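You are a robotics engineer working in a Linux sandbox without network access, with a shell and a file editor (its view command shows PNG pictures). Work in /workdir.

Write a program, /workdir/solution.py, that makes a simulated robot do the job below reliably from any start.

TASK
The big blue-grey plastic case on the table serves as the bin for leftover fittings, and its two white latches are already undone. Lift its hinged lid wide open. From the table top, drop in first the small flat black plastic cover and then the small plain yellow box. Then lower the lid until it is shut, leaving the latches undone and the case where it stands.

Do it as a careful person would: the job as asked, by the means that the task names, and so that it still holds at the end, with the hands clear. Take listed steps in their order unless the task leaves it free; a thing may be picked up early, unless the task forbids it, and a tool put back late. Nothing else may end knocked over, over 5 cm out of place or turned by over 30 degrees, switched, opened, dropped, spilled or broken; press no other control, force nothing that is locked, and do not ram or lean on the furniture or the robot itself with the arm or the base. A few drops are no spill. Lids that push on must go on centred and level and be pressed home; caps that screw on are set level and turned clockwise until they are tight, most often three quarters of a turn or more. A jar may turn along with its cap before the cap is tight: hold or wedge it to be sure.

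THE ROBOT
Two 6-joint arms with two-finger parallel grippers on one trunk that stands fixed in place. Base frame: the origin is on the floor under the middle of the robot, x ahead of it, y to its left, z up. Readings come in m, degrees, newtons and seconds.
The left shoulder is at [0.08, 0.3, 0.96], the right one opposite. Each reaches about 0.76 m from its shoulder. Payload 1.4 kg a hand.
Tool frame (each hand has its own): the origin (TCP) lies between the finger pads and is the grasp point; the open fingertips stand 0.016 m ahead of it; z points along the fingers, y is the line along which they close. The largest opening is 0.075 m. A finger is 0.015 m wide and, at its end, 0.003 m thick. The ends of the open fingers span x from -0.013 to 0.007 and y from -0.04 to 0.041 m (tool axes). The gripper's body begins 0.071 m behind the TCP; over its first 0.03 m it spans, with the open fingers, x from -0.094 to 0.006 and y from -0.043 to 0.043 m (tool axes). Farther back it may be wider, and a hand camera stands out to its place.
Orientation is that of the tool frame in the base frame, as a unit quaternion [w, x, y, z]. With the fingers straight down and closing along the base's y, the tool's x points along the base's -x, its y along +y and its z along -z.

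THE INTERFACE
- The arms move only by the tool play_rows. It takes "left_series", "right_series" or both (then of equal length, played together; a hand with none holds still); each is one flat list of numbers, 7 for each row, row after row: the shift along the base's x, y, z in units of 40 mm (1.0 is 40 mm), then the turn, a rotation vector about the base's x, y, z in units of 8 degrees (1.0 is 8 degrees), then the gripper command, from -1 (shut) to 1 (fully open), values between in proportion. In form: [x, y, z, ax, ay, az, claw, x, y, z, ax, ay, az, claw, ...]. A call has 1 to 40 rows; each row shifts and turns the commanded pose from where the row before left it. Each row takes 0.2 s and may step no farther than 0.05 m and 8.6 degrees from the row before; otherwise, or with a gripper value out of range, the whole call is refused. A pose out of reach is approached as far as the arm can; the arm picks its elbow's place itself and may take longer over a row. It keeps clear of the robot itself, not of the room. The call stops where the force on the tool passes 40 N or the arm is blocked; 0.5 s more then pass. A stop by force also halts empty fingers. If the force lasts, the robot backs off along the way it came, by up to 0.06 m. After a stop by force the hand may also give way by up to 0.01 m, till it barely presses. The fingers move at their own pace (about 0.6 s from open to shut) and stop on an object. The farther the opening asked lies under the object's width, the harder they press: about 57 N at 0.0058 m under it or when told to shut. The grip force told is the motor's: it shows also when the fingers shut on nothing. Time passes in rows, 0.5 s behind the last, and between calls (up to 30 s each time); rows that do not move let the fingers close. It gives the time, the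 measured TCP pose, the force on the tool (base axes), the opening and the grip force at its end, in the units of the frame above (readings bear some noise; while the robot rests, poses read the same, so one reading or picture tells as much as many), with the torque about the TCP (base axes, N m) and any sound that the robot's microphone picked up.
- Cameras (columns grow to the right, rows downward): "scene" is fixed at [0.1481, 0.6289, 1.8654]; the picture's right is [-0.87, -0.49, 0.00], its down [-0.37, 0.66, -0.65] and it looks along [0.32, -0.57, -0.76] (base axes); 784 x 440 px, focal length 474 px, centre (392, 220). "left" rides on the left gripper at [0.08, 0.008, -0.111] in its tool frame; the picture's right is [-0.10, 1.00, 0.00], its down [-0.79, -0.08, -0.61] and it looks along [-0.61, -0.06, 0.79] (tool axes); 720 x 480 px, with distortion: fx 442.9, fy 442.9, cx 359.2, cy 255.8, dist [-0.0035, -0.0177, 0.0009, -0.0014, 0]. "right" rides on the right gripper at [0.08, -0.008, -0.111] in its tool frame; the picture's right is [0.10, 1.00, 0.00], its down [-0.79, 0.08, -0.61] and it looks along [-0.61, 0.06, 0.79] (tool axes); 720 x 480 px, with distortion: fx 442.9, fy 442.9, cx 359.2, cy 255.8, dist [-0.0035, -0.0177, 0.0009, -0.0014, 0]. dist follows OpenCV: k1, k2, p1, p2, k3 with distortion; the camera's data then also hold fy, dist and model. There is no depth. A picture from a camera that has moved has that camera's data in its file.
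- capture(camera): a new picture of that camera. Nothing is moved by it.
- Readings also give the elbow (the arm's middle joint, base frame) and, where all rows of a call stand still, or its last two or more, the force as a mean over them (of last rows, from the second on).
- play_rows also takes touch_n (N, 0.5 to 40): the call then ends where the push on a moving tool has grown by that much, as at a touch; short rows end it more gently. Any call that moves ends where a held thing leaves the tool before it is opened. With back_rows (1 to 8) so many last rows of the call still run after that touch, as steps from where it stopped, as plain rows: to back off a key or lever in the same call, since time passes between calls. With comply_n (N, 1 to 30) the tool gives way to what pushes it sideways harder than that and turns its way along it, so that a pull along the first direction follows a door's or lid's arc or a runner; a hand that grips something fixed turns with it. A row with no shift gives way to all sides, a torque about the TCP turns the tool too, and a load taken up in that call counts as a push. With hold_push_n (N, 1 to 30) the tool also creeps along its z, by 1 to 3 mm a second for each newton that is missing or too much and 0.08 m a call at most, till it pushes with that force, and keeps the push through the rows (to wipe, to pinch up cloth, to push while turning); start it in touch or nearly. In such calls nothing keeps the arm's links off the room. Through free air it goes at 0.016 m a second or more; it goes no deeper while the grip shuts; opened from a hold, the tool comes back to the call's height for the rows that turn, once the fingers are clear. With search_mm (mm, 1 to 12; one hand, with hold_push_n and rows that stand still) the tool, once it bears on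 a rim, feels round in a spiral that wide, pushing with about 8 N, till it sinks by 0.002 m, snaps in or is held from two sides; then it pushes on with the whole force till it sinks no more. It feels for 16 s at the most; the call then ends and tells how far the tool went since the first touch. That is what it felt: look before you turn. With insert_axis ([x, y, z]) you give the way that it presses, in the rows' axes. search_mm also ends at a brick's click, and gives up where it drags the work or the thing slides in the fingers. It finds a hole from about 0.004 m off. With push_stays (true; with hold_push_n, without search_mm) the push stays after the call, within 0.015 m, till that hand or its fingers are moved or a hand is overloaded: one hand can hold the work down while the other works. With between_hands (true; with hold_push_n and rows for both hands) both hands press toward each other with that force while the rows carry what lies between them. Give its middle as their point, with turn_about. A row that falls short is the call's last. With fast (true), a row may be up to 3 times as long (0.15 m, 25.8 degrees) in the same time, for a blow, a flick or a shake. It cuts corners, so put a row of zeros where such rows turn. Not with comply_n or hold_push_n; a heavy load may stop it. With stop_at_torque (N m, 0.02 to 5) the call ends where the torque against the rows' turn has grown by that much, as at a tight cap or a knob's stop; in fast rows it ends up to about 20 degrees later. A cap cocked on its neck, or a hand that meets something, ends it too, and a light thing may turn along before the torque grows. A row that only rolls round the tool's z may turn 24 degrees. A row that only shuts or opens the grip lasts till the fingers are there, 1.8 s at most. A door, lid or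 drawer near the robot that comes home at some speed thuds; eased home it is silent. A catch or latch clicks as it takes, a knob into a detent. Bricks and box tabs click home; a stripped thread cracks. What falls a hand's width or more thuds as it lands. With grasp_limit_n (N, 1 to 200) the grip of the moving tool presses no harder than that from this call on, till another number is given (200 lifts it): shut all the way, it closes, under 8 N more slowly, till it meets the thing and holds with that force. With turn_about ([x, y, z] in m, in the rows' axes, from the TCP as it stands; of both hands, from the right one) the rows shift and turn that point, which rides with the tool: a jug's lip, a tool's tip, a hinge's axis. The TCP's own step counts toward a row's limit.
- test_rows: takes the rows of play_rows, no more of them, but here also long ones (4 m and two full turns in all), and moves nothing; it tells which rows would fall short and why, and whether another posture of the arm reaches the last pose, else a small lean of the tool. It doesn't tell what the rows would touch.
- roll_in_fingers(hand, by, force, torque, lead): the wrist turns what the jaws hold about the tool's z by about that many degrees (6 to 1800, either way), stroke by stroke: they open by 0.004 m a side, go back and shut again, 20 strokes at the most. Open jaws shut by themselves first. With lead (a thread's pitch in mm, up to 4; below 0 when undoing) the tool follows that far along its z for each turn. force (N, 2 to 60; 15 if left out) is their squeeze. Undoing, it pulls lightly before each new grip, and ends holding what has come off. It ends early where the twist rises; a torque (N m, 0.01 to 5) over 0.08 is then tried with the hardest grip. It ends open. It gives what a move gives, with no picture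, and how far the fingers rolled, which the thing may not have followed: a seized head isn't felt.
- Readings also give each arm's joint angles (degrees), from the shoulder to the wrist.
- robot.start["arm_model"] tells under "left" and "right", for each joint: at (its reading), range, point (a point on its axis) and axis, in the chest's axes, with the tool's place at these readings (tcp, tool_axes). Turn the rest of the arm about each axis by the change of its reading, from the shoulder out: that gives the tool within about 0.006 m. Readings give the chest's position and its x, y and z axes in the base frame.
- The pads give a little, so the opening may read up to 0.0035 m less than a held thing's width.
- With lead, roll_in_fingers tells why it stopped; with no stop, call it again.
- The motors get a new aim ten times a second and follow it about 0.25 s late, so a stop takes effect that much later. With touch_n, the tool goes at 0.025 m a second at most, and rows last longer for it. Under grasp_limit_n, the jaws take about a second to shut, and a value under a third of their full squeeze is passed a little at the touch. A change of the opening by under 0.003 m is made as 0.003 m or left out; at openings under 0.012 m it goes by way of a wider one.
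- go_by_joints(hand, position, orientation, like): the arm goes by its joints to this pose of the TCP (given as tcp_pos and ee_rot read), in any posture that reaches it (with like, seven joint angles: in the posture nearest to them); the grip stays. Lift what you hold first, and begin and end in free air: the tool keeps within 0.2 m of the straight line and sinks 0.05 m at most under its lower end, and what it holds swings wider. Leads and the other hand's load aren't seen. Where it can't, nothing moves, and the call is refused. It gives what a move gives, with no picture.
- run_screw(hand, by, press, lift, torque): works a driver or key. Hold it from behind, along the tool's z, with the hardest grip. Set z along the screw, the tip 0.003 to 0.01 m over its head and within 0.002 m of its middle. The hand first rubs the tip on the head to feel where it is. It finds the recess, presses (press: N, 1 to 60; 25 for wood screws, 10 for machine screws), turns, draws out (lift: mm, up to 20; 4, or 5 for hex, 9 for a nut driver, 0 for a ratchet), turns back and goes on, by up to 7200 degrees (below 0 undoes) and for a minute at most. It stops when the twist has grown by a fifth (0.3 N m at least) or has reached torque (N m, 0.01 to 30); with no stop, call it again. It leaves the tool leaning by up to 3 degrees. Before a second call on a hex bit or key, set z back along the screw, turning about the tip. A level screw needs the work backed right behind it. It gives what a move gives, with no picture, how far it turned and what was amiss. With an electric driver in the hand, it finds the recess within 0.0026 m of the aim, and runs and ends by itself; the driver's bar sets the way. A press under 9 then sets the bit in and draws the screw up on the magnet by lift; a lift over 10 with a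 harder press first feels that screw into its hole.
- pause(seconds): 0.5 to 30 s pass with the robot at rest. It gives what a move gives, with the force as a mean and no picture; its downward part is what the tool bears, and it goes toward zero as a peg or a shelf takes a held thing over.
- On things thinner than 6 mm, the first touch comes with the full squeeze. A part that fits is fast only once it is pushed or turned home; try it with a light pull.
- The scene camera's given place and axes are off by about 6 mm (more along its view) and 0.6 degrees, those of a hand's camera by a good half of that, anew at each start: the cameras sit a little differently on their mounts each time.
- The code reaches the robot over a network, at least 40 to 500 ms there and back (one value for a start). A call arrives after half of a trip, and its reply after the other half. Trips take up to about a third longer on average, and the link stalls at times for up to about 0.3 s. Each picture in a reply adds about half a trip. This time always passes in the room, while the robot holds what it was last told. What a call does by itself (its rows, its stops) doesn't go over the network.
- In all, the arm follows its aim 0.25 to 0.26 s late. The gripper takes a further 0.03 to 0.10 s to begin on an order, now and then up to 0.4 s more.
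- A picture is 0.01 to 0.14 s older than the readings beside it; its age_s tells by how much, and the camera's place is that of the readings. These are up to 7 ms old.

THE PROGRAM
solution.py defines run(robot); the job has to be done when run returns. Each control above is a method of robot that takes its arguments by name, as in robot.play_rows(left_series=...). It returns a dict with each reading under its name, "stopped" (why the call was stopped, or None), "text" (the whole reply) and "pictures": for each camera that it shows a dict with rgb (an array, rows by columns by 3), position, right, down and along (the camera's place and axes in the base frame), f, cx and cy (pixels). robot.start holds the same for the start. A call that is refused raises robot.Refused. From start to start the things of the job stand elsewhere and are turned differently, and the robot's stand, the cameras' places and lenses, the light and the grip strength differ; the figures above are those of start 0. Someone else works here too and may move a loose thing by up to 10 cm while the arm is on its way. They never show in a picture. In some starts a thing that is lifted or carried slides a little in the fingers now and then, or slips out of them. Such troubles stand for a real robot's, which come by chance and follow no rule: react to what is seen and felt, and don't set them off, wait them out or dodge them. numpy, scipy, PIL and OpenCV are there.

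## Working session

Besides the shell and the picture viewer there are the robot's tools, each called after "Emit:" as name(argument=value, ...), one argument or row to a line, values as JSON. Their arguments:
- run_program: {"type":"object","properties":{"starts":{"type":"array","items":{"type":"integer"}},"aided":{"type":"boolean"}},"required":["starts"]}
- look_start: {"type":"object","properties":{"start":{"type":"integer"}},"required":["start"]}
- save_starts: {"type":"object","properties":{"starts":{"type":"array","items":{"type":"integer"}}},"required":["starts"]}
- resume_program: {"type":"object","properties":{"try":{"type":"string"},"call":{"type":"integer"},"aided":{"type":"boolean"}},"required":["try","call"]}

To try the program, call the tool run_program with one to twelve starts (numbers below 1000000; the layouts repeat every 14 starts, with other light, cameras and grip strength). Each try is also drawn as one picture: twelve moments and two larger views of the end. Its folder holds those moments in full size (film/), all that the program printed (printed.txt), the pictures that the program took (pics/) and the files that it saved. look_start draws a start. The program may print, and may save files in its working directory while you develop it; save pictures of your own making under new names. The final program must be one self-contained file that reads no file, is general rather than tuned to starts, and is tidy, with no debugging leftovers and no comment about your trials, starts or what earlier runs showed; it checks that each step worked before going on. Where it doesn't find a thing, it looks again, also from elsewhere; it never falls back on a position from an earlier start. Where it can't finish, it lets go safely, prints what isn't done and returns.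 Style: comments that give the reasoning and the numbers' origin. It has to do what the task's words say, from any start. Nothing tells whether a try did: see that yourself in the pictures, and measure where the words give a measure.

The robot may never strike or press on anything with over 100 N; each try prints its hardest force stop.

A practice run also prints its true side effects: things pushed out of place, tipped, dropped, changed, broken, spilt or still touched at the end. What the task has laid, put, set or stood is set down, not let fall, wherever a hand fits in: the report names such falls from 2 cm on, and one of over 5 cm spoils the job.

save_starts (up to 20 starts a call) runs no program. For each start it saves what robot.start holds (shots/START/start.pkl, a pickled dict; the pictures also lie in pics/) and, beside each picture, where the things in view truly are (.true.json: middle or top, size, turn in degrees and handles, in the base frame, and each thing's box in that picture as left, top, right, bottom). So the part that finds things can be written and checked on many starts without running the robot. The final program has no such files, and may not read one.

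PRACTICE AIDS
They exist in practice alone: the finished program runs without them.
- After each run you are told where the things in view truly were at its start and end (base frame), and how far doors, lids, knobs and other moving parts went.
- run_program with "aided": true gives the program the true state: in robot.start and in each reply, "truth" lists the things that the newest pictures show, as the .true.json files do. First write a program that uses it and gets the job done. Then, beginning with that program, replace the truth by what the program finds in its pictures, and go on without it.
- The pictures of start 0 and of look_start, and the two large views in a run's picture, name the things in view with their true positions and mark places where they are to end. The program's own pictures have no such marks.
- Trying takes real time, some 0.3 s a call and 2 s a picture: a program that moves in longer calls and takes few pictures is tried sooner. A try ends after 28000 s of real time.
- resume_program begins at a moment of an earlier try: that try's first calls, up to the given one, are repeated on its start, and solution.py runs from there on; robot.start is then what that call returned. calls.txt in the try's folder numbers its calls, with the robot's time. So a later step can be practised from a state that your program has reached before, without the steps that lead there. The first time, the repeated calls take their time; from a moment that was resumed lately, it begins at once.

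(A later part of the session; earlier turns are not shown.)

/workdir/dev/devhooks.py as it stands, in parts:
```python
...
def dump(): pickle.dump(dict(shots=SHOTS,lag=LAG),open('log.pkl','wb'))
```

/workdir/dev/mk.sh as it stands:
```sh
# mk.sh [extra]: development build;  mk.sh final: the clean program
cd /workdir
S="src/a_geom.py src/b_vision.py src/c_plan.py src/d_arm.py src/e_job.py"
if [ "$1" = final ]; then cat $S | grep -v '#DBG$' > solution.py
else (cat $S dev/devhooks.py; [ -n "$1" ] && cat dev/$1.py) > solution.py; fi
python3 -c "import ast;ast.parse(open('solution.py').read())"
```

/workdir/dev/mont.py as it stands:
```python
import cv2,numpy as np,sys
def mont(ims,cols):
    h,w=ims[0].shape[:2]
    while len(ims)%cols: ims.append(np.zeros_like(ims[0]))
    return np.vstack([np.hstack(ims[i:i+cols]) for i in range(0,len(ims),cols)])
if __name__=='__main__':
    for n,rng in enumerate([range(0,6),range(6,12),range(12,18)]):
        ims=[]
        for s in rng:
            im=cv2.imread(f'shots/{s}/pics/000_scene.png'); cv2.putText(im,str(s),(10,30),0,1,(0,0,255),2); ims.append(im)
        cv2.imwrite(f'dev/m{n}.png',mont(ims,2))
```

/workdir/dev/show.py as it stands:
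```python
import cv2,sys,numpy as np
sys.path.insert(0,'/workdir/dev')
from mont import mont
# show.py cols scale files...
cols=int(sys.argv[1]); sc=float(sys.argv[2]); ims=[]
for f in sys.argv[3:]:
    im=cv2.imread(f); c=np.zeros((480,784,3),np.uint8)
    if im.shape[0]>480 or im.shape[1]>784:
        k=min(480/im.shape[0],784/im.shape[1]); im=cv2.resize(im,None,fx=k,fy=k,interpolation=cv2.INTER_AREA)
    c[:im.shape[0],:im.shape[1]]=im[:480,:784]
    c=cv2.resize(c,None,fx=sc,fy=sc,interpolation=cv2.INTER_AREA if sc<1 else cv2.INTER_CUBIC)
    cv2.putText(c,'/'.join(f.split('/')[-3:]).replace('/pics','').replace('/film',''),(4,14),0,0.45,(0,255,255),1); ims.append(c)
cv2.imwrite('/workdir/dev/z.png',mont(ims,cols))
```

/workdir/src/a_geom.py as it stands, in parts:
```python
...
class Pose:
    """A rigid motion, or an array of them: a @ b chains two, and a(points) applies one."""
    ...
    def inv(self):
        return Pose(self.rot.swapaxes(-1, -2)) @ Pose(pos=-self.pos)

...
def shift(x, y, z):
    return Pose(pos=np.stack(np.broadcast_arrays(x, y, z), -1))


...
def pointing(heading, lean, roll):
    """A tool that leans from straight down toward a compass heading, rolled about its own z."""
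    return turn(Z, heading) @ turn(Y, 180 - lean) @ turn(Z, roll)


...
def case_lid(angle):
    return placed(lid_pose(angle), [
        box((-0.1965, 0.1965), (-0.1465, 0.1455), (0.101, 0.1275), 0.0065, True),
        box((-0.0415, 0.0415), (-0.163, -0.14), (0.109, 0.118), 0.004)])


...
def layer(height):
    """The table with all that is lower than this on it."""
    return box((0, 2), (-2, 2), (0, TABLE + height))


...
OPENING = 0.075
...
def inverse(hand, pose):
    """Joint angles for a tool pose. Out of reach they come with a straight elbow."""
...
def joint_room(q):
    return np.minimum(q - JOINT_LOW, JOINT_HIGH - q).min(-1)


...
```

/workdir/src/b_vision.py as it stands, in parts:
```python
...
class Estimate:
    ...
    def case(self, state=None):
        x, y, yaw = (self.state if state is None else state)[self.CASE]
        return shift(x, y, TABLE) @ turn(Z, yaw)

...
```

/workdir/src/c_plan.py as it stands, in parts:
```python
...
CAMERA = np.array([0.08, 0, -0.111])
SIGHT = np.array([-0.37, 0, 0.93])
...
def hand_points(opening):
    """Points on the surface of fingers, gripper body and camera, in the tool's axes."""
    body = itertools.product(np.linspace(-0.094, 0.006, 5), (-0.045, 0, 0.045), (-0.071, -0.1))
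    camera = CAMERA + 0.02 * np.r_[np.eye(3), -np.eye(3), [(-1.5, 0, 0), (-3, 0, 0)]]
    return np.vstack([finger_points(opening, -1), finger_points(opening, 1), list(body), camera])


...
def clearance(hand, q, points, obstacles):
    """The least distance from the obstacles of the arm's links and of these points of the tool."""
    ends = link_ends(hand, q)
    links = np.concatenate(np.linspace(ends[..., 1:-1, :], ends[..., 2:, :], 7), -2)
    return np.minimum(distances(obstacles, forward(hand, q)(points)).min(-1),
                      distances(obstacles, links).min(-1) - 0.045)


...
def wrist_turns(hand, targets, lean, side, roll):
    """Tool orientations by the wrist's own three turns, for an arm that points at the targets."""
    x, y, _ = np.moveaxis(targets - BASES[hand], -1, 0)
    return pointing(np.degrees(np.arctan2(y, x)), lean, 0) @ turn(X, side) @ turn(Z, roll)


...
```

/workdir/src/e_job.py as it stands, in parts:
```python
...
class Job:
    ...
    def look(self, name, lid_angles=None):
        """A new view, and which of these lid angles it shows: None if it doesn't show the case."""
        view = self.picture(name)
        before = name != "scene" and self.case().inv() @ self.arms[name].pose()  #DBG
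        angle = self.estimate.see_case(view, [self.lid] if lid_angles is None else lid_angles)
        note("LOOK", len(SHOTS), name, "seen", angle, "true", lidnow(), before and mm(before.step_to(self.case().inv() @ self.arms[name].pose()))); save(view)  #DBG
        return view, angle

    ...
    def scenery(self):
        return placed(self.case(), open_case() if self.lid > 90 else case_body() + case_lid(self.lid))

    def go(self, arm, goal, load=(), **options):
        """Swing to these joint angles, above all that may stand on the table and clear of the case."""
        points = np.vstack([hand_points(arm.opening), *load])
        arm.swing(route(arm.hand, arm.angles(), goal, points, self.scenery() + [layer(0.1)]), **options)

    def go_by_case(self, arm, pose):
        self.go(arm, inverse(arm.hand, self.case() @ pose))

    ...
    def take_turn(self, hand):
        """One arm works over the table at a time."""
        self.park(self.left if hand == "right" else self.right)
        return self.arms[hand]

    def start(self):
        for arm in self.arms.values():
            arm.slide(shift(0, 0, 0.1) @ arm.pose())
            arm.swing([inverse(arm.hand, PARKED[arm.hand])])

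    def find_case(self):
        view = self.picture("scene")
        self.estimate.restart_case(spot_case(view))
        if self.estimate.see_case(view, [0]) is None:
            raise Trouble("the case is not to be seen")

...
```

```bash
cd /workdir; cut -c1-210 runs/007_start10/log.txt; ls runs/007_start10
```

```text
   fits scene blue {0.0: (97, 1.0)}
   fits right black {0.1: (61, 0.76)}
   fits right blue {0.0: (142, 0.91)}
LOOK 2 right seen 0 true -0.0 [-8.9 19.  -1.4  0.1  3.1 -3.9]
   fits left black {0.1: (80, 1.0)}
   fits left blue {0.0: (114, 0.91)}
LOOK 3 left seen 0 true -0.0 [-8.6  6.2  4.4  1.6 -1.   1.4]
   fits left blue {0.0: (72, 0.88)}
LOOK 4 left seen 0 true -0.0 [-2.8 -1.7 -0.5 -0.7 -0.1 -0.6]
   fits right blue {0.0: (145, 0.85)}
LOOK 5 right seen 0 true -0.0 [ 0.9  4.  -2.2 -0.7  0.   0. ]
   fits right blue {0.0: (149, 0.85)}
LOOK 6 right seen 0 true -0.0 [-0.8  1.  -0.2 -0.1 -0.1  0.1]
   settle [ 0.8  0.3  3.   0.3 -0.4 -0. ] [-3.3 -3.3 -0.2]
   settle [0.8 0.4 0.5 0.2 0.  0.1] [-2.5 -1.2  0.8]
lead right hook -2.1 5.9 [ -0.6  -2.5 -31.6  -2.4   3.6  -0.3] [-0.6 -0.4 -5. ] hook -0.2
lead right hook 5.9 13.9 [ -1.4  -5.8 -43.1  -3.9   5.5  -0.2] [-0.5 -3.3 -5.2] hook 5.4
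lead right hook 13.9 21.9 [ -2.4  -5.9 -20.7  -2.4   2.8  -0. ] [-1.8 -4.1 -3.2] hook 17.6
lead right hook 21.9 28.3 [ -1.   -6.6 -17.8  -2.4   2.5  -0. ] [-10.   -9.1  -6.3] hook 24.5
   fits left blue {0.0: (7, 0.09), 18.5: (83, 0.55), 21.5: (79, 0.73), 24.5: (88, 0.87), 27.5: (79, 0.81)}
LOOK 7 left seen 24.495845422511096 true 24.9 [-1.8  2.  -1.7 -0.1  0.2 -0.2]
lead left cage 24.5 34.5 [ -4.3  -7.1 -18.9  -0.1   3.   -1.7] [-1.9 -1.2 -3.3] hook 24.8
lead right hook 28.3 20.5 [ 1.   2.1 -7.6 -0.6  0.8  0.1] [5.  5.2 2.3] hook 19.3
lead left cage 34.5 99 [-1.1 -4.5  2.6  0.6 -0.4 -0.4] [0.8 1.  1.2] hook 20.4
   fits scene blue {0.0: (57, 0.59), 50.0: (98, 0.59), 70.0: (111, 0.72), 85.0: (123, 0.79), 92.0: (125, 0.81), 96.0: (145, 0.95), 100.0: (137, 0.9)}
LOOK 8 scene seen 96 true 97.4 False
   fits left blue {100.0: (0, 0.0)}
LOOK 9 left seen None true 97.4 [0. 0. 0. 0. 0. 0.]
   cand yellow box [21. 15. 39.] [418.7  37.6 918.2] 179 85 0.9 0.9 0.76
   cand yellow box [39. 21. 15.] [405.2  26.4 894.1] -1 30 0.34 0.32 0.51
   cand yellow box [39. 15. 21.] [433.6  24.8 900.8] 0 27 0.29 0.29 0.31
FIND yellow box [454.8  -1.1 900. ] (np.True_, ('[21. 15. 39.]', '[ -50.5 -234.6   38.2]', -151, 'err', '[ 3.  -7.4 -0.8]', -1, 0))
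   fits left blue {100.0: (0, 0.0)}
LOOK 10 left seen None true 97.4 [0. 0. 0. 0. 0. 0.]
   cand black cover [40. 20.  8.] [496.2 -80.7 888. ] 144 70 0.92 0.92 0.75
   cand black cover [40.  8. 20.] [315.8  20.8 899.6] 36 33 0.43 0.43 0.65
   cand black cover [40. 20.  8.] [328.6  32.8 889.2] 90 34 0.45 0.45 0.43
   cand black cover [40.  8. 20.] [489.8 -60.4 896.6] 150 32 0.42 0.42 0.57
   cand black cover [40.  8. 20.] [ 538.3 -248.9  899.5] 108 41 0.54 0.54 0.58
FIND black cover [460.7 -50.7 900. ] (np.True_, ('[40. 20.  8.]', '[  75.8 -298.2    8. ]', 174, 'err', '[11.8 -9.5 -0. ]', 0, 0))
   plan left 14 3 [-42.4  54.5  32.4  62.1   7.  -11.3] [-13.2  45.1  42.4  63.4 -11.9  19.7]
   plan right 12 60 [  31.2   46.8   43.6   87.6    0.6 -108.2] [ 45.   57.8  27.7  37.7  33.7 -15.1]
   plan right 5 69 [ 28.9  47.9  40.5  83.  -18.2  64. ] [ 55.1  55.7  31.6  33.2 -19.7  76.7]
   fits right blue {100.0: (15, 0.94)}
LOOK 11 right seen None true 97.4 [0. 0. 0. 0. 0. 0.]
   cand black cover [40. 20.  8.] [484.1 -71.8 889.4] 140 54 0.71 0.71 0.65
PRE False [-12.1   8.9   1.4   0.    0.   -4.1] ('[40. 20.  8.]', '[  60.8 -296.6    9.4]', 170, 'err', '[-3.1 -7.8  1.4]', -4, 0)
   fits right blue {100.0: (31, 0.6)}
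LOOK 12 right seen None true 97.4 [0. 0. 0. 0. 0. 0.]
   cand black cover [40. 20.  8.] [479.8 -69.5 888. ] 144 65 0.86 0.86 0.96
   cand black cover [40.  8. 20.] [473.  -79.3 900. ] 144 35 0.46 0.46 0.68
   cand black cover [40.  8. 20.] [ 406.2 -211.6  899.5] 70 15 0.2 0.2 0.36
   cand black cover [40.  8. 20.] [ 384.9 -162.9  898.5] 0 31 0.41 0.41 0.43
   cand black cover [40. 20.  8.] [ 408.3 -195.3  886.1] 89 36 0.47 0.47 0.36
FIND black cover [496.2 -80.7 888. ] (np.True_, ('[40. 20.  8.]', '[  56.  -296.7    8. ]', 174, 'err', '[-8. -8. -0.]', 0, 0))
   plan left 12 3 [-42.4  48.7  42.4  59.2   5.7 -10.2] [ -7.7  42.5  45.9  67.7  19.  -38.2]
   plan right 22 61 [  30.2   45.4   44.7   88.9    8.1 -110.9] [ 45.   57.8  28.   37.4  33.7 -15.1]
   plan right 4 69 [ 30.3  46.3  43.2  82.9 -16.6  65. ] [ 55.1  55.7  31.6  33.2 -19.7  76.7]
   fits right blue {100.0: (30, 0.71)}
LOOK 13 right seen None true 97.4 [0. 0. 0. 0. 0. 0.]
   cand black cover [40. 20.  8.] [481.  -72.9 885.3] 144 76 1.0 1.0 0.89
PRE True [ 1.2 -3.3 -2.7  0.   0.  -0.3] ('[40. 20.  8.]', '[  58.7 -299.     5.3]', 174, 'err', '[ -5.2 -10.3  -2.7]', 0, 0)
   settle [-0.   0.4 -0.2  0.2 -0.2 -0.1] [-5.9 -2.3 -0.7]
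   settle [-0.8  1.1  1.  -0.2  0.1 -0. ] [-2.9 -1.4 -0.1]
   settle [ 0.4 -0.5  0.3 -0.2  0.1 -0. ] [-0.7  0.1  0.7]
GRIP 0.0394 0.039999999999999994 [2.3 1.8 2.3]
PUT [-112.1   -4.9  102.3] [-2.7  0.9  5.6  0.5 -0.2 -0.2] 0.0394 [-4.8 -7.6 -1.1] ('[-114.7    0.7  106. ]', -179, 56, [0.958, 1.014])
   fits left blue {100.0: (96, 0.72)}
LOOK 17 left seen 100 true 97.4 [ 2.   3.7 -4.6 -0.1  0.5  0.1]
LIES ('[-91.4  30.4  23. ]', -180, 33, [0.885, 0.92])
   fits right blue {100.0: (41, 0.76)}
LOOK 18 right seen 100 true 97.4 [ 0.   1.9  0.3  0.2 -0.1  0.3]
   cand yellow box [21. 15. 39.] [411.6  44.8 918. ] 0 90 0.96 0.96 0.37
   cand yellow box [39. 21. 15.] [421.3  50.  894.4] 8 35 0.37 0.37 0.39
   cand yellow box [39. 15. 21.] [428.2  46.8 901.1] 5 46 0.49 0.49 0.3
FIND yellow box [418.7  37.6 918.2] (np.True_, ('[21. 15. 39.]', '[ -60.5 -229.6   38. ]', 31, 'err', '[-7.  -2.3 -1. ]', 1, 0))
   plan left 5 23 [-35.6  34.4  54.9  81.9 -11.4  51. ] [ -7.7  32.2  90.7  -6.4 -34.6 102.5]
   plan right 5 53 [ 42.   44.   39.8  81.   16.6 -46.5] [ 39.6  52.2  34.1  36.8  32.4 -13.5]
   plan right 22 43 [ 31.2  36.9  61.1  72.1  26.7 111.2] [44.3 55.8 29.2 37.1  4.3 -8.9]
   fits left blue {100.0: (19, 0.86)}
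LOOK 19 left seen None true 97.4 [0. 0. 0. 0. 0. 0.]
   cand yellow box [21. 15. 39.] [419.6  38.2 914.2] 0 73 0.78 0.78 0.94
PRE True [ 8.  -6.6 -3.8  0.   0.  -0.4] ('[21. 15. 39.]', '[ -50.2 -231.3   34.2]', 30, 'err', '[ 3.3 -4.1 -4.8]', 0, 0)
   settle [-0.9 -0.1  0.7 -0.1 -0.1  0.1] [0.3 0.6 1.9]
   settle [ 0.2  0.1  0.1  0.  -0.  -0. ] [1.5 0.9 1.1]
GRIP 0.0418 0.04200000000000001 [-3.8  2.6  0.8]
PUT [ 89.1 -20.1  62.9] [-4.2  2.5 -8.   0.4  1.6 -0.1] 0.0418 [-5.   1.5  0.1] ('[ 81.6 -23.3  57. ]', 176, 71, [0.901, 0.972])
   fits left blue {100.0: (81, 0.95)}
LOOK 23 left seen 100 true 97.7 [-0.1 -0.1 -0.6 -0.1  0.2 -0.1]
LIES ('[ 89.8 -25.5  29. ]', -164, 90, [0.894, 0.924])
   fits left blue {100.0: (170, 0.98)}
LOOK 24 left seen 100 true 97.7 [ 0.3  0.4  0.  -0.3 -0.2 -0.3]
   fits left blue {92.0: (3, 0.04), 96.0: (17, 0.47), 100.0: (11, 0.3)}
LOOK 25 left seen None true 97.7 [0. 0. 0. 0. 0. 0.]
lead left cage 99 26 [-0.7 -0.2  1.6 -0.4  0.4 -0.3] [-2.   2.5  0.8] hook 6.3
   fits right blue {12.0: (41, 0.34), 14.0: (26, 0.22), 16.0: (50, 0.4), 18.0: (58, 0.42), 20.0: (72, 0.62), 22.0: (65, 0.52), 24.0: (76, 0.42), 26.0: (61, 0.34)}
LOOK 26 right seen 20 true 20.2 [ 8.5  0.5 -3.  -0.3  0.   0.7]
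   fits right blue {18.0: (42, 0.33), 19.0: (59, 0.48), 20.0: (59, 0.47), 21.0: (41, 0.33), 22.0: (43, 0.28)}
LOOK 27 right seen None true 20.1 [0. 0. 0. 0. 0. 0.]
calls.txt
film
film.png
log.pkl
log.txt
pics
printed.txt
solution.py
v01.jpg
v02.jpg
v03.jpg
v04.jpg
v05.jpg
v06.jpg
v07.jpg
v08.jpg
v09.jpg
v09t.jpg
v10.jpg
v10t.jpg
v11.jpg
v11t.jpg
v12.jpg
v12t.jpg
v13.jpg
v13t.jpg
v14.jpg
v15.jpg
v16.jpg
v17.jpg
v18.jpg
v18t.jpg
v19.jpg
v19t.jpg
v20.jpg
v21.jpg
v22.jpg
v23.jpg
v24.jpg
v25.jpg
v26.jpg
v27.jpg
```

```bash
cd /workdir/runs/007_start10 && python3 ../../dev/show.py 3 0.7 $PWD/v{09t,10t,11t,13t,15,16,17,18t,19t,23,26,27}.jpg
```

```text
(no output)
```

View /workdir/dev/z.png

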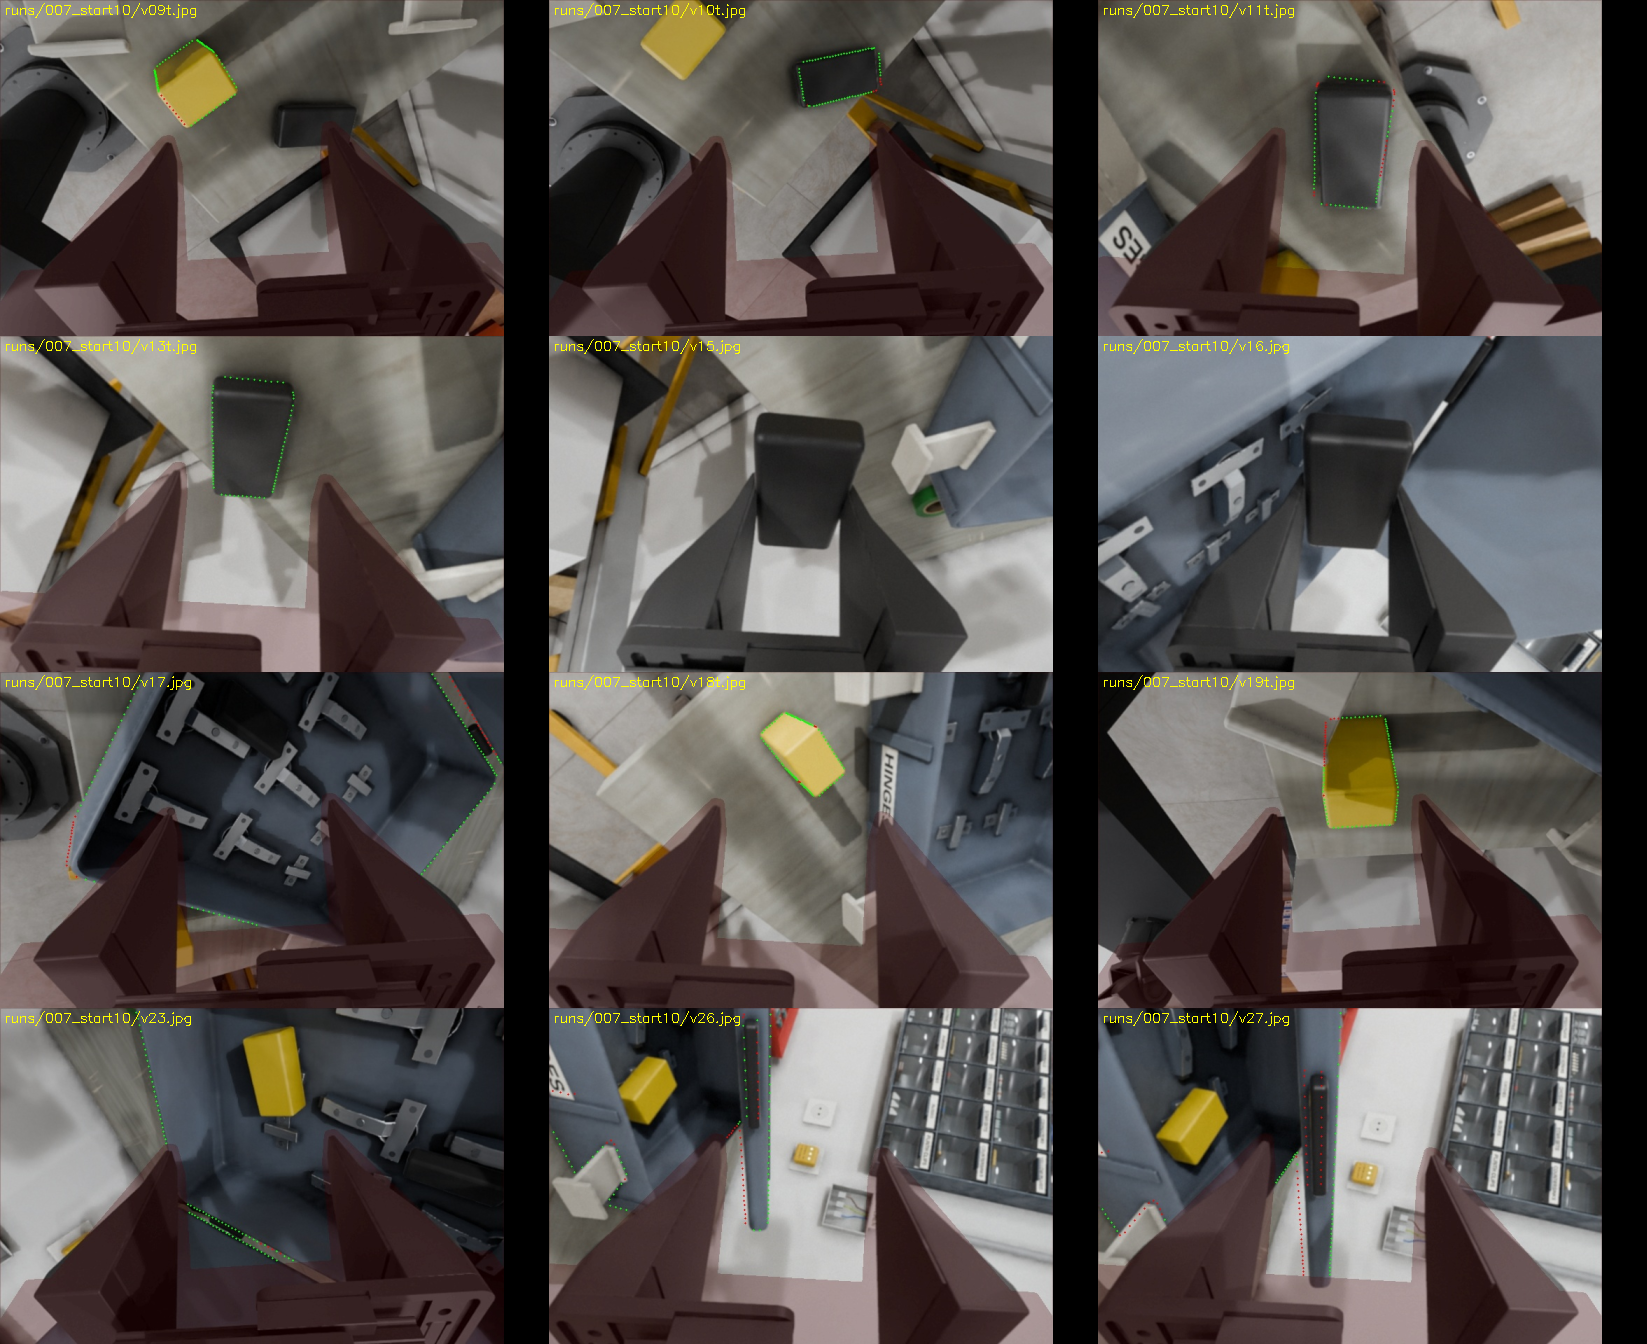

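```bash
cd /workdir/runs/007_start10 && python3 ../../dev/show.py 2 1.05 $PWD/v{07,25,26,27,08,24}.jpg
```

```text
(no output)
```

View /workdir/dev/z.png

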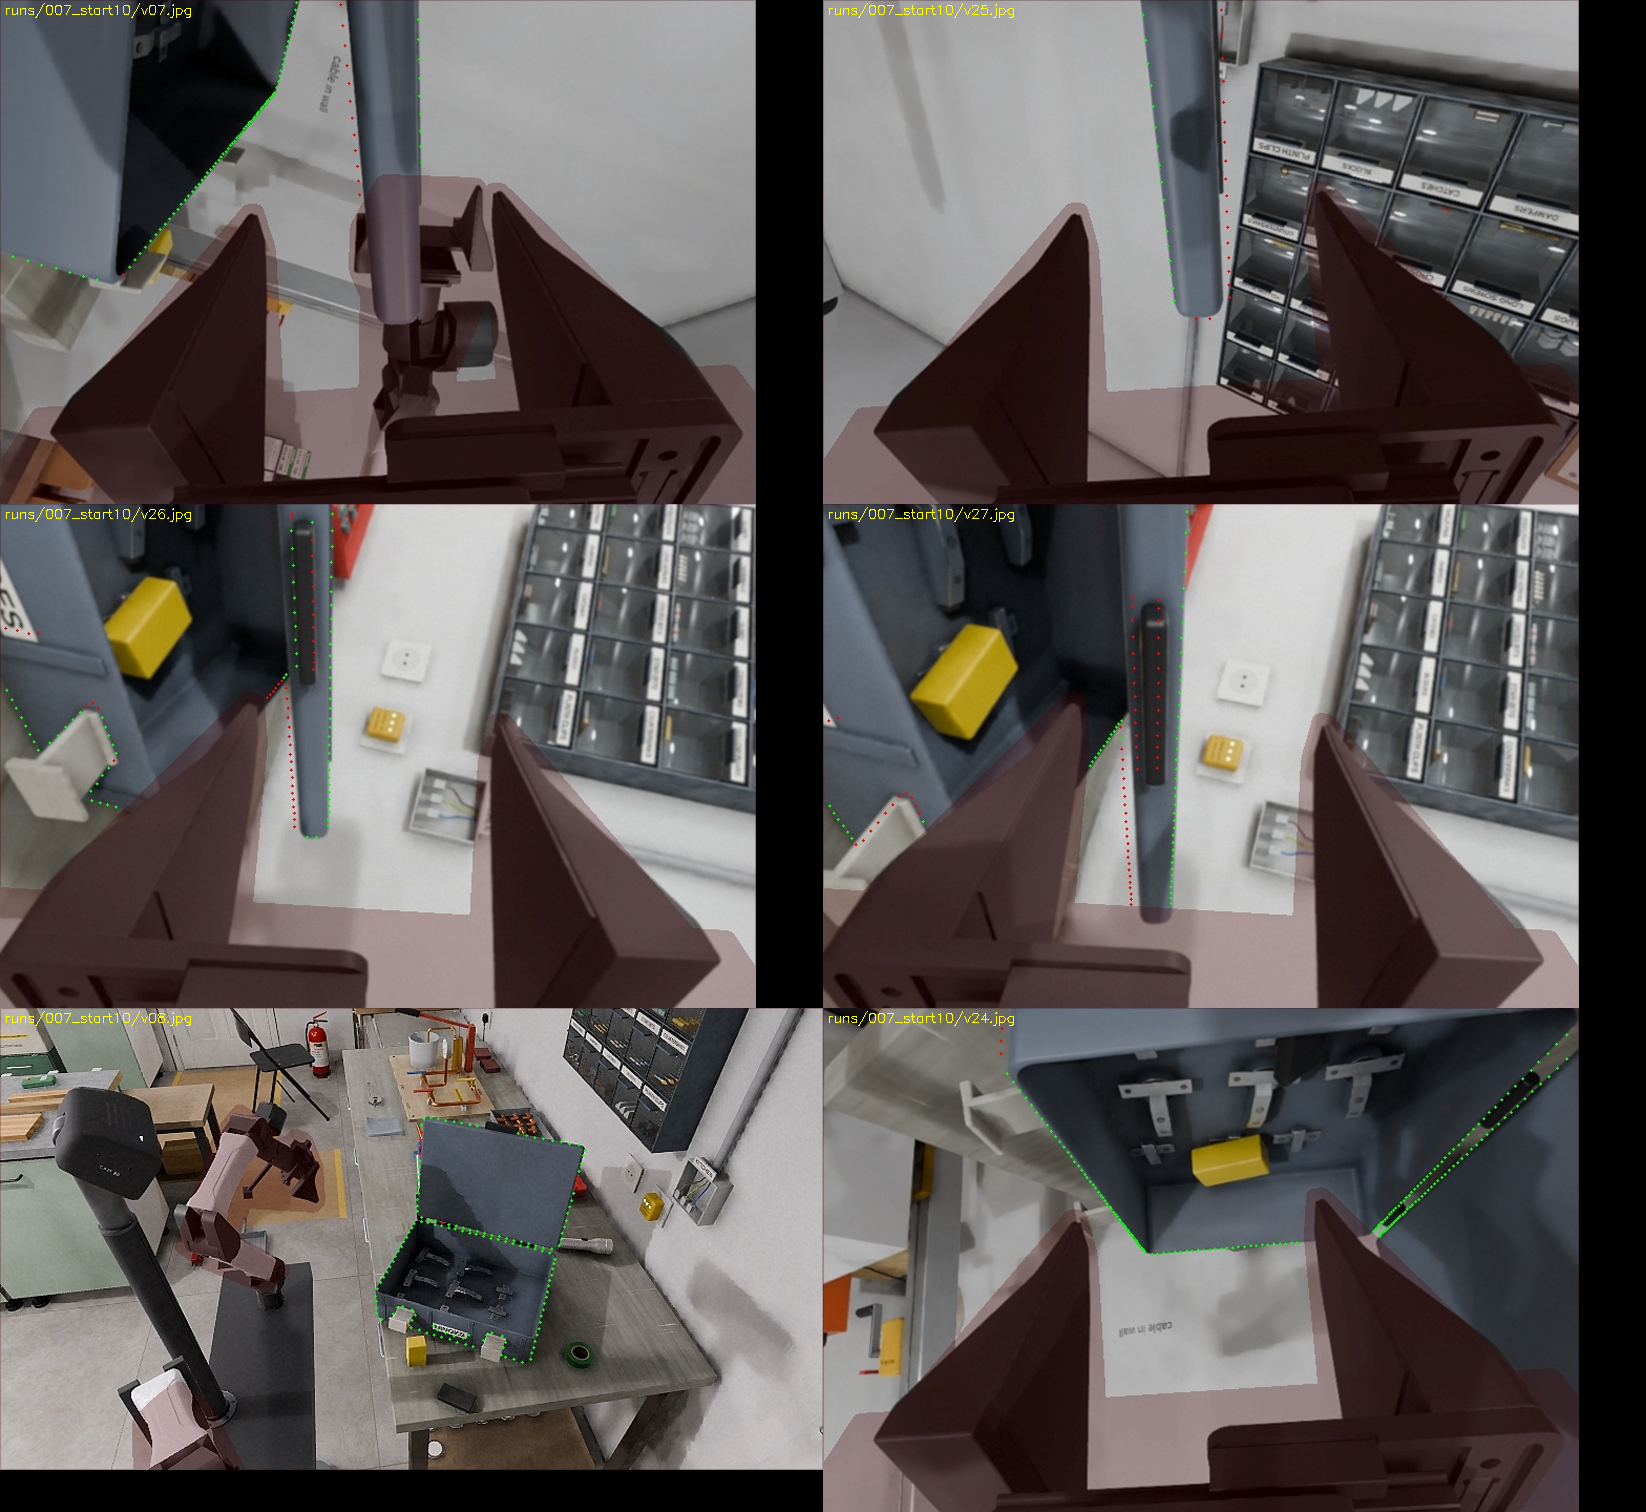

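```bash
cd /workdir && sed -i 's/(0.101, 0.1275), 0.0065/(0.102, 0.1245), 0.006/' src/a_geom.py && cat > dev/x_cal.py <<'E'
def run(robot):
    j=Job(robot); rng=np.random.default_rng(int(abs(robot.start['right_tcp_pos'][0])*1e4))
    try:
        j.start(); j.find_case()
        j.go_by_case(j.right, shift(0.03, -0.42, 0.19) @ pointing(80, 25, 0)); j.look('right')
        j.go_by_case(j.left, shift(-0.26, -0.05, 0.22) @ pointing(0, 40, 0)); j.look('left')
        for hand in ('right','left'):
            arm=j.take_turn(hand); n=0
            while n<16:
                tg=j.case()([(-.13,-.16,.08),(0,-.16,.1),(.12,-.16,.08),(-.19,-.14,.1),(-.05,-.22,.04)][rng.integers(5)])
                lean,side,roll,d=rng.uniform((-5,-50,-110,.2),(85,50,110,.36))
                t=wrist_turns(hand,tg,lean,side,roll); eye=tg-d*t(SIGHT); q=inverse(hand,Pose(t.rot,eye-t(CAMERA)))
                if joint_room(q)<3 or clearance(hand,q,hand_points(OPENING),j.scenery()+[layer(.09)])<.03: continue
                e=j.case().inv()(eye)
                if e[1]>-.17: continue
                j.go(arm,q); j.look(hand); n+=1
    finally: dump()
E
bash dev/mk.sh x_cal
```

```text
(no output)
```

Emit:
run_program(
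  starts=[10,5,17,8],
  aided=true,
)

```text
start 10: the program crashed; ended at 76 s after 41 calls; force stops 0; side effects: none; picture: runs/008_start10/film.png
truly, at the start (base frame, m): hinge case lid middle [0.57, 0.209, 0.994], turned to -0.0 degrees (shut 0.0, open 100.0); stay cover middle [0.481, -0.072, 0.888], turned 144.0 degrees; hinge case middle [0.57, 0.21, 0.93], turned -30.0 degrees; bit box middle [0.41, 0.04, 0.919], turned -180.0 degrees; hinge case left latch middle [0.384, 0.107, 0.952], turned to 80.0 degrees (shut 0.0, open 80.0); socket parts drawer middle [0.524, 0.207, 0.749], slid to 0.0 (shut 0.0, open 0.372); hinge case right latch middle [0.574, -0.003, 0.952], turned to 80.0 degrees (shut 0.0, open 80.0); pipe bender lever middle [0.532, 0.642, 0.945], turned to 0.0 degrees (shut 0.0, open 100.0); small wall unit middle [0.41, -0.63, 0.725], turned -90.0 degrees; last length of the pipe in the bender middle [0.58, 0.624, 0.92], turned to 0.0 degrees (shut 0.0, open 30.0); breakers drawer middle [0.524, 0.662, 0.749], slid to 0.0 (shut 0.0, open 0.372)
truly, at the end (base frame, m): hinge case lid middle [0.57, 0.209, 0.994], turned to -0.0 degrees (shut 0.0, open 100.0); stay cover middle [0.481, -0.072, 0.888], turned 144.0 degrees; hinge case middle [0.57, 0.21, 0.93], turned -30.0 degrees; bit box middle [0.41, 0.04, 0.919], turned -180.0 degrees; hinge case left latch middle [0.384, 0.107, 0.952], turned to 80.0 degrees (shut 0.0, open 80.0); cup hinge middle [0.464, 0.274, 0.895], turned -28.0 degrees; hinge case right latch middle [0.574, -0.003, 0.952], turned to 80.0 degrees (shut 0.0, open 80.0); socket parts drawer middle [0.524, 0.207, 0.749], slid to 0.0 (shut 0.0, open 0.372); pipe bender lever middle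 [0.532, 0.642, 0.945], turned to 0.0 degrees (shut 0.0, open 100.0)
truly, parts that move: hinge case lid turns from 0 (shut) to 100 (open) degrees: -0 at the start, -0 to -0 on the way, -0 at the end; hinge case left latch turns from 0 (shut) to 80 (open) degrees: 80 at the start, 80 to 80 on the way, 80 at the end; socket parts drawer slides from 0 (shut) to 372 (open) mm: 0 at the start, 0 to 0 on the way, 0 at the end; hinge case right latch turns from 0 (shut) to 80 (open) degrees: 80 at the start, 80 to 80 on the way, 80 at the end; pipe bender lever turns from 0 (shut) to 100 (open) degrees: 0 at the start, 0 to 0 on the way, 0 at the end; last length of the pipe in the bender turns from 0 (shut) to 30 (open) degrees: 0 at the start, 0 to 0 on the way, 0 at the end; breakers drawer slides from 0 (shut) to 372 (open) mm: 0 at the start, 0 to 0 on the way, 0 at the end
Traceback (most recent call last):
  File "solution.py", line 1138, in run
    j.go(arm,q); j.look(hand); n+=1
    ~~~~^^^^^^^
  File "solution.py", line 861, in go
    arm.swing(route(arm.hand, arm.angles(), goal, points, self.scenery() + [layer(0.1)]), **options)
    ~~~~~~~~~^^^^^^^^^^^^^^^^^^^^^^^^^^^^^^^^^^^^^^^^^^^^^^^^^^^^^^^^^^^^^^^^^^^^^^^^^^^^^^^^^^^^^^^
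  File "solution.py", line 775, in swing
    self.follow(np.concatenate([between(a, b, step) for a, b in zip(stops, stops[1:])]), **options)
    ~~~~~~~~~~~^^^^^^^^^^^^^^^^^^^^^^^^^^^^^^^^^^^^^^^^^^^^^^^^^^^^^^^^^^^^^^^^^^^^^^^^^^^^^^^^^^^^
  File "solution.py", line 770, in follow
    self.play(np.array(path) - self.estimate.offsets(self.hand), **options)
    ~~~~~~~~~^^^^^^^^^^^^^^^^^^^^^^^^^^^^^^^^^^^^^^^^^^^^^^^^^^^^^^^^^^^^^^
  File "solution.py", line 760, in play
    raise Stopped(f"the {self.hand} arm was stopped: {reply['stopped'] or 'out of reach'}")
<run_path>.Stopped: the right arm was stopped: out of reach

start 5: the program ran to its end; ended at 243 s after 110 calls; force stops 0; side effects: none; picture: runs/008_start5/film.png
truly, at the start (base frame, m): hinge case lid middle [0.57, 0.109, 0.994], turned to -0.0 degrees (shut 0.0, open 100.0); stay cover middle [0.553, -0.163, 0.888], turned -30.0 degrees; hinge case middle [0.57, 0.11, 0.93], turned -30.0 degrees; bit box middle [0.41, -0.06, 0.919], turned -180.0 degrees; hinge case right latch middle [0.574, -0.103, 0.952], turned to 80.0 degrees (shut 0.0, open 80.0); hinge case left latch middle [0.384, 0.007, 0.952], turned to 80.0 degrees (shut 0.0, open 80.0); socket parts drawer middle [0.524, 0.107, 0.749], slid to 0.0 (shut 0.0, open 0.372); pipe bender lever middle [0.532, 0.542, 0.945], turned to 0.0 degrees (shut 0.0, open 100.0); last length of the pipe in the bender middle [0.58, 0.524, 0.92], turned to 0.0 degrees (shut 0.0, open 30.0); breakers drawer middle [0.524, 0.562, 0.749], slid to 0.0 (shut 0.0, open 0.372); insulating tape middle [0.79, -0.11, 0.889], turned -90.0 degrees; pipe bender roller middle [0.556, 0.66, 0.92], turned to 0.0 degrees (shut 0.0, open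 360.0)
truly, at the end (base frame, m): hinge case lid middle [0.57, 0.109, 0.994], turned to -0.0 degrees (shut 0.0, open 100.0); stay cover middle [0.553, -0.163, 0.888], turned -30.0 degrees; hinge case middle [0.57, 0.11, 0.93], turned -30.0 degrees; bit box middle [0.41, -0.06, 0.919], turned -180.0 degrees; hinge case left latch middle [0.384, 0.007, 0.952], turned to 80.0 degrees (shut 0.0, open 80.0); hinge case right latch middle [0.574, -0.103, 0.952], turned to 80.0 degrees (shut 0.0, open 80.0); socket parts drawer middle [0.524, 0.107, 0.749], slid to 0.0 (shut 0.0, open 0.372)
truly, parts that move: hinge case lid turns from 0 (shut) to 100 (open) degrees: -0 at the start, -0 to -0 on the way, -0 at the end; hinge case right latch turns from 0 (shut) to 80 (open) degrees: 80 at the start, 80 to 80 on the way, 80 at the end; hinge case left latch turns from 0 (shut) to 80 (open) degrees: 80 at the start, 80 to 80 on the way, 80 at the end; socket parts drawer slides from 0 (shut) to 372 (open) mm: 0 at the start, 0 to 0 on the way, 0 at the end; pipe bender lever turns from 0 (shut) to 100 (open) degrees: 0 at the start, 0 to 0 on the way, 0 at the end; last length of the pipe in the bender turns from 0 (shut) to 30 (open) degrees: 0 at the start, 0 to 0 on the way, 0 at the end; breakers drawer slides from 0 (shut) to 372 (open) mm: 0 at the start, 0 to 0 on the way, 0 at the end; pipe bender roller turns from 0 (shut) to 360 (open) degrees: 0 at the start, 0 to 0 on the way, 0 at the end

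start 17: the program crashed; ended at 117 s after 59 calls; force stops 0; side effects: none; picture: runs/008_start17/film.png
truly, at the start (base frame, m): hinge case lid middle [0.62, 0.159, 0.994], turned to -0.0 degrees (shut 0.0, open 100.0); stay cover middle [0.471, -0.137, 0.888], turned 161.0 degrees; hinge case middle [0.62, 0.16, 0.93], turned -30.0 degrees; bit box middle [0.46, -0.01, 0.919], turned -180.0 degrees; socket parts drawer middle [0.574, 0.157, 0.749], slid to 0.0 (shut 0.0, open 0.372); hinge case right latch middle [0.624, -0.053, 0.952], turned to 80.0 degrees (shut 0.0, open 80.0); pipe bender lever middle [0.582, 0.592, 0.945], turned to 0.0 degrees (shut 0.0, open 100.0); small wall unit middle [0.46, -0.68, 0.725], turned -90.0 degrees; last length of the pipe in the bender middle [0.63, 0.574, 0.92], turned to 0.0 degrees (shut 0.0, open 30.0); breakers drawer middle [0.574, 0.612, 0.749], slid to 0.0 (shut 0.0, open 0.372)
truly, at the end (base frame, m): hinge case lid middle [0.62, 0.159, 0.994], turned to -0.0 degrees (shut 0.0, open 100.0); stay cover middle [0.471, -0.137, 0.888], turned 161.0 degrees; hinge case middle [0.62, 0.16, 0.93], turned -30.0 degrees; bit box middle [0.46, -0.01, 0.919], turned -180.0 degrees; hinge case left latch middle [0.434, 0.057, 0.952], turned to 80.0 degrees (shut 0.0, open 80.0); cup hinge middle [0.469, 0.146, 0.895], turned -29.0 degrees; cup hinge middle [0.514, 0.224, 0.895], turned -28.0 degrees; cup hinge middle [0.559, 0.302, 0.895], turned -36.0 degrees; hinge case right latch middle [0.624, -0.053, 0.952], turned to 80.0 degrees (shut 0.0, open 80.0)
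truly, parts that move: hinge case lid turns from 0 (shut) to 100 (open) degrees: -0 at the start, -0 to -0 on the way, -0 at the end; socket parts drawer slides from 0 (shut) to 372 (open) mm: 0 at the start, 0 to 0 on the way, 0 at the end; hinge case right latch turns from 0 (shut) to 80 (open) degrees: 80 at the start, 80 to 80 on the way, 80 at the end; pipe bender lever turns from 0 (shut) to 100 (open) degrees: 0 at the start, 0 to 0 on the way, 0 at the end; last length of the pipe in the bender turns from 0 (shut) to 30 (open) degrees: 0 at the start, 0 to 0 on the way, 0 at the end; breakers drawer slides from 0 (shut) to 372 (open) mm: 0 at the start, 0 to 0 on the way, 0 at the end; hinge case left latch turns from 0 (shut) to 80 (open) degrees: 80 at the start, 80 to 80 on the way, 80 at the end
Traceback (most recent call last):
  File "solution.py", line 1138, in run
    j.go(arm,q); j.look(hand); n+=1
    ~~~~^^^^^^^
  File "solution.py", line 861, in go
    arm.swing(route(arm.hand, arm.angles(), goal, points, self.scenery() + [layer(0.1)]), **options)
    ~~~~~~~~~^^^^^^^^^^^^^^^^^^^^^^^^^^^^^^^^^^^^^^^^^^^^^^^^^^^^^^^^^^^^^^^^^^^^^^^^^^^^^^^^^^^^^^^
  File "solution.py", line 775, in swing
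    self.follow(np.concatenate([between(a, b, step) for a, b in zip(stops, stops[1:])]), **options)
    ~~~~~~~~~~~^^^^^^^^^^^^^^^^^^^^^^^^^^^^^^^^^^^^^^^^^^^^^^^^^^^^^^^^^^^^^^^^^^^^^^^^^^^^^^^^^^^^
  File "solution.py", line 770, in follow
    self.play(np.array(path) - self.estimate.offsets(self.hand), **options)
    ~~~~~~~~~^^^^^^^^^^^^^^^^^^^^^^^^^^^^^^^^^^^^^^^^^^^^^^^^^^^^^^^^^^^^^^
  File "solution.py", line 760, in play
    raise Stopped(f"the {self.hand} arm was stopped: {reply['stopped'] or 'out of reach'}")
<run_path>.Stopped: the right arm was stopped: out of reach

start 8: the program ran to its end; ended at 229 s after 110 calls; force stops 0; side effects: none; picture: runs/008_start8/film.png
truly, at the start (base frame, m): hinge case lid middle [0.57, 0.159, 0.994], turned to -0.0 degrees (shut 0.0, open 100.0); stay cover middle [0.453, -0.125, 0.888], turned 15.0 degrees; hinge case middle [0.57, 0.16, 0.93], turned -30.0 degrees; bit box middle [0.41, -0.01, 0.919], turned -180.0 degrees; hinge case right latch middle [0.574, -0.053, 0.952], turned to 80.0 degrees (shut 0.0, open 80.0); pipe bender lever middle [0.532, 0.592, 0.945], turned to 0.0 degrees (shut 0.0, open 100.0); hinge case left latch middle [0.384, 0.057, 0.952], turned to 80.0 degrees (shut 0.0, open 80.0); socket parts drawer middle [0.524, 0.157, 0.749], slid to 0.0 (shut 0.0, open 0.372); last length of the pipe in the bender middle [0.58, 0.574, 0.92], turned to 0.0 degrees (shut 0.0, open 30.0); breakers drawer middle [0.524, 0.612, 0.749], slid to 0.0 (shut 0.0, open 0.372); fourth length of the pipe in the bender middle [0.58, 0.658, 0.92], turned to 0.0 degrees (shut 0.0, open 23.0); small wall unit middle [0.41, -0.68, 0.725], turned -90.0 degrees; third length of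 the pipe in the bender middle [0.58, 0.681, 0.92], turned to 0.0 degrees (shut 0.0, open 23.0); pipe bender roller middle [0.556, 0.71, 0.92], turned to 0.0 degrees (shut 0.0, open 360.0); second length of the pipe in the bender middle [0.58, 0.705, 0.92], turned to 0.0 degrees (shut 0.0, open 23.0)
truly, at the end (base frame, m): hinge case lid middle [0.57, 0.159, 0.994], turned to -0.0 degrees (shut 0.0, open 100.0); stay cover middle [0.453, -0.125, 0.888], turned 15.0 degrees; hinge case middle [0.57, 0.16, 0.93], turned -30.0 degrees; bit box middle [0.41, -0.01, 0.919], turned -180.0 degrees; hinge case left latch middle [0.384, 0.057, 0.952], turned to 80.0 degrees (shut 0.0, open 80.0); hinge case right latch middle [0.574, -0.053, 0.952], turned to 80.0 degrees (shut 0.0, open 80.0); socket parts drawer middle [0.524, 0.157, 0.749], slid to 0.0 (shut 0.0, open 0.372)
truly, parts that move: hinge case lid turns from 0 (shut) to 100 (open) degrees: -0 at the start, -0 to -0 on the way, -0 at the end; hinge case right latch turns from 0 (shut) to 80 (open) degrees: 80 at the start, 80 to 80 on the way, 80 at the end; pipe bender lever turns from 0 (shut) to 100 (open) degrees: 0 at the start, 0 to 0 on the way, 0 at the end; hinge case left latch turns from 0 (shut) to 80 (open) degrees: 80 at the start, 80 to 80 on the way, 80 at the end; socket parts drawer slides from 0 (shut) to 372 (open) mm: 0 at the start, 0 to 0 on the way, 0 at the end; last length of the pipe in the bender turns from 0 (shut) to 30 (open) degrees: 0 at the start, 0 to 0 on the way, 0 at the end; breakers drawer slides from 0 (shut) to 372 (open) mm: 0 at the start, 0 to 0 on the way, 0 at the end; fourth length of the pipe in the bender turns from 0 (shut) to 23 (open) degrees: 0 at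 the start, 0 to 0 on the way, 0 at the end
```

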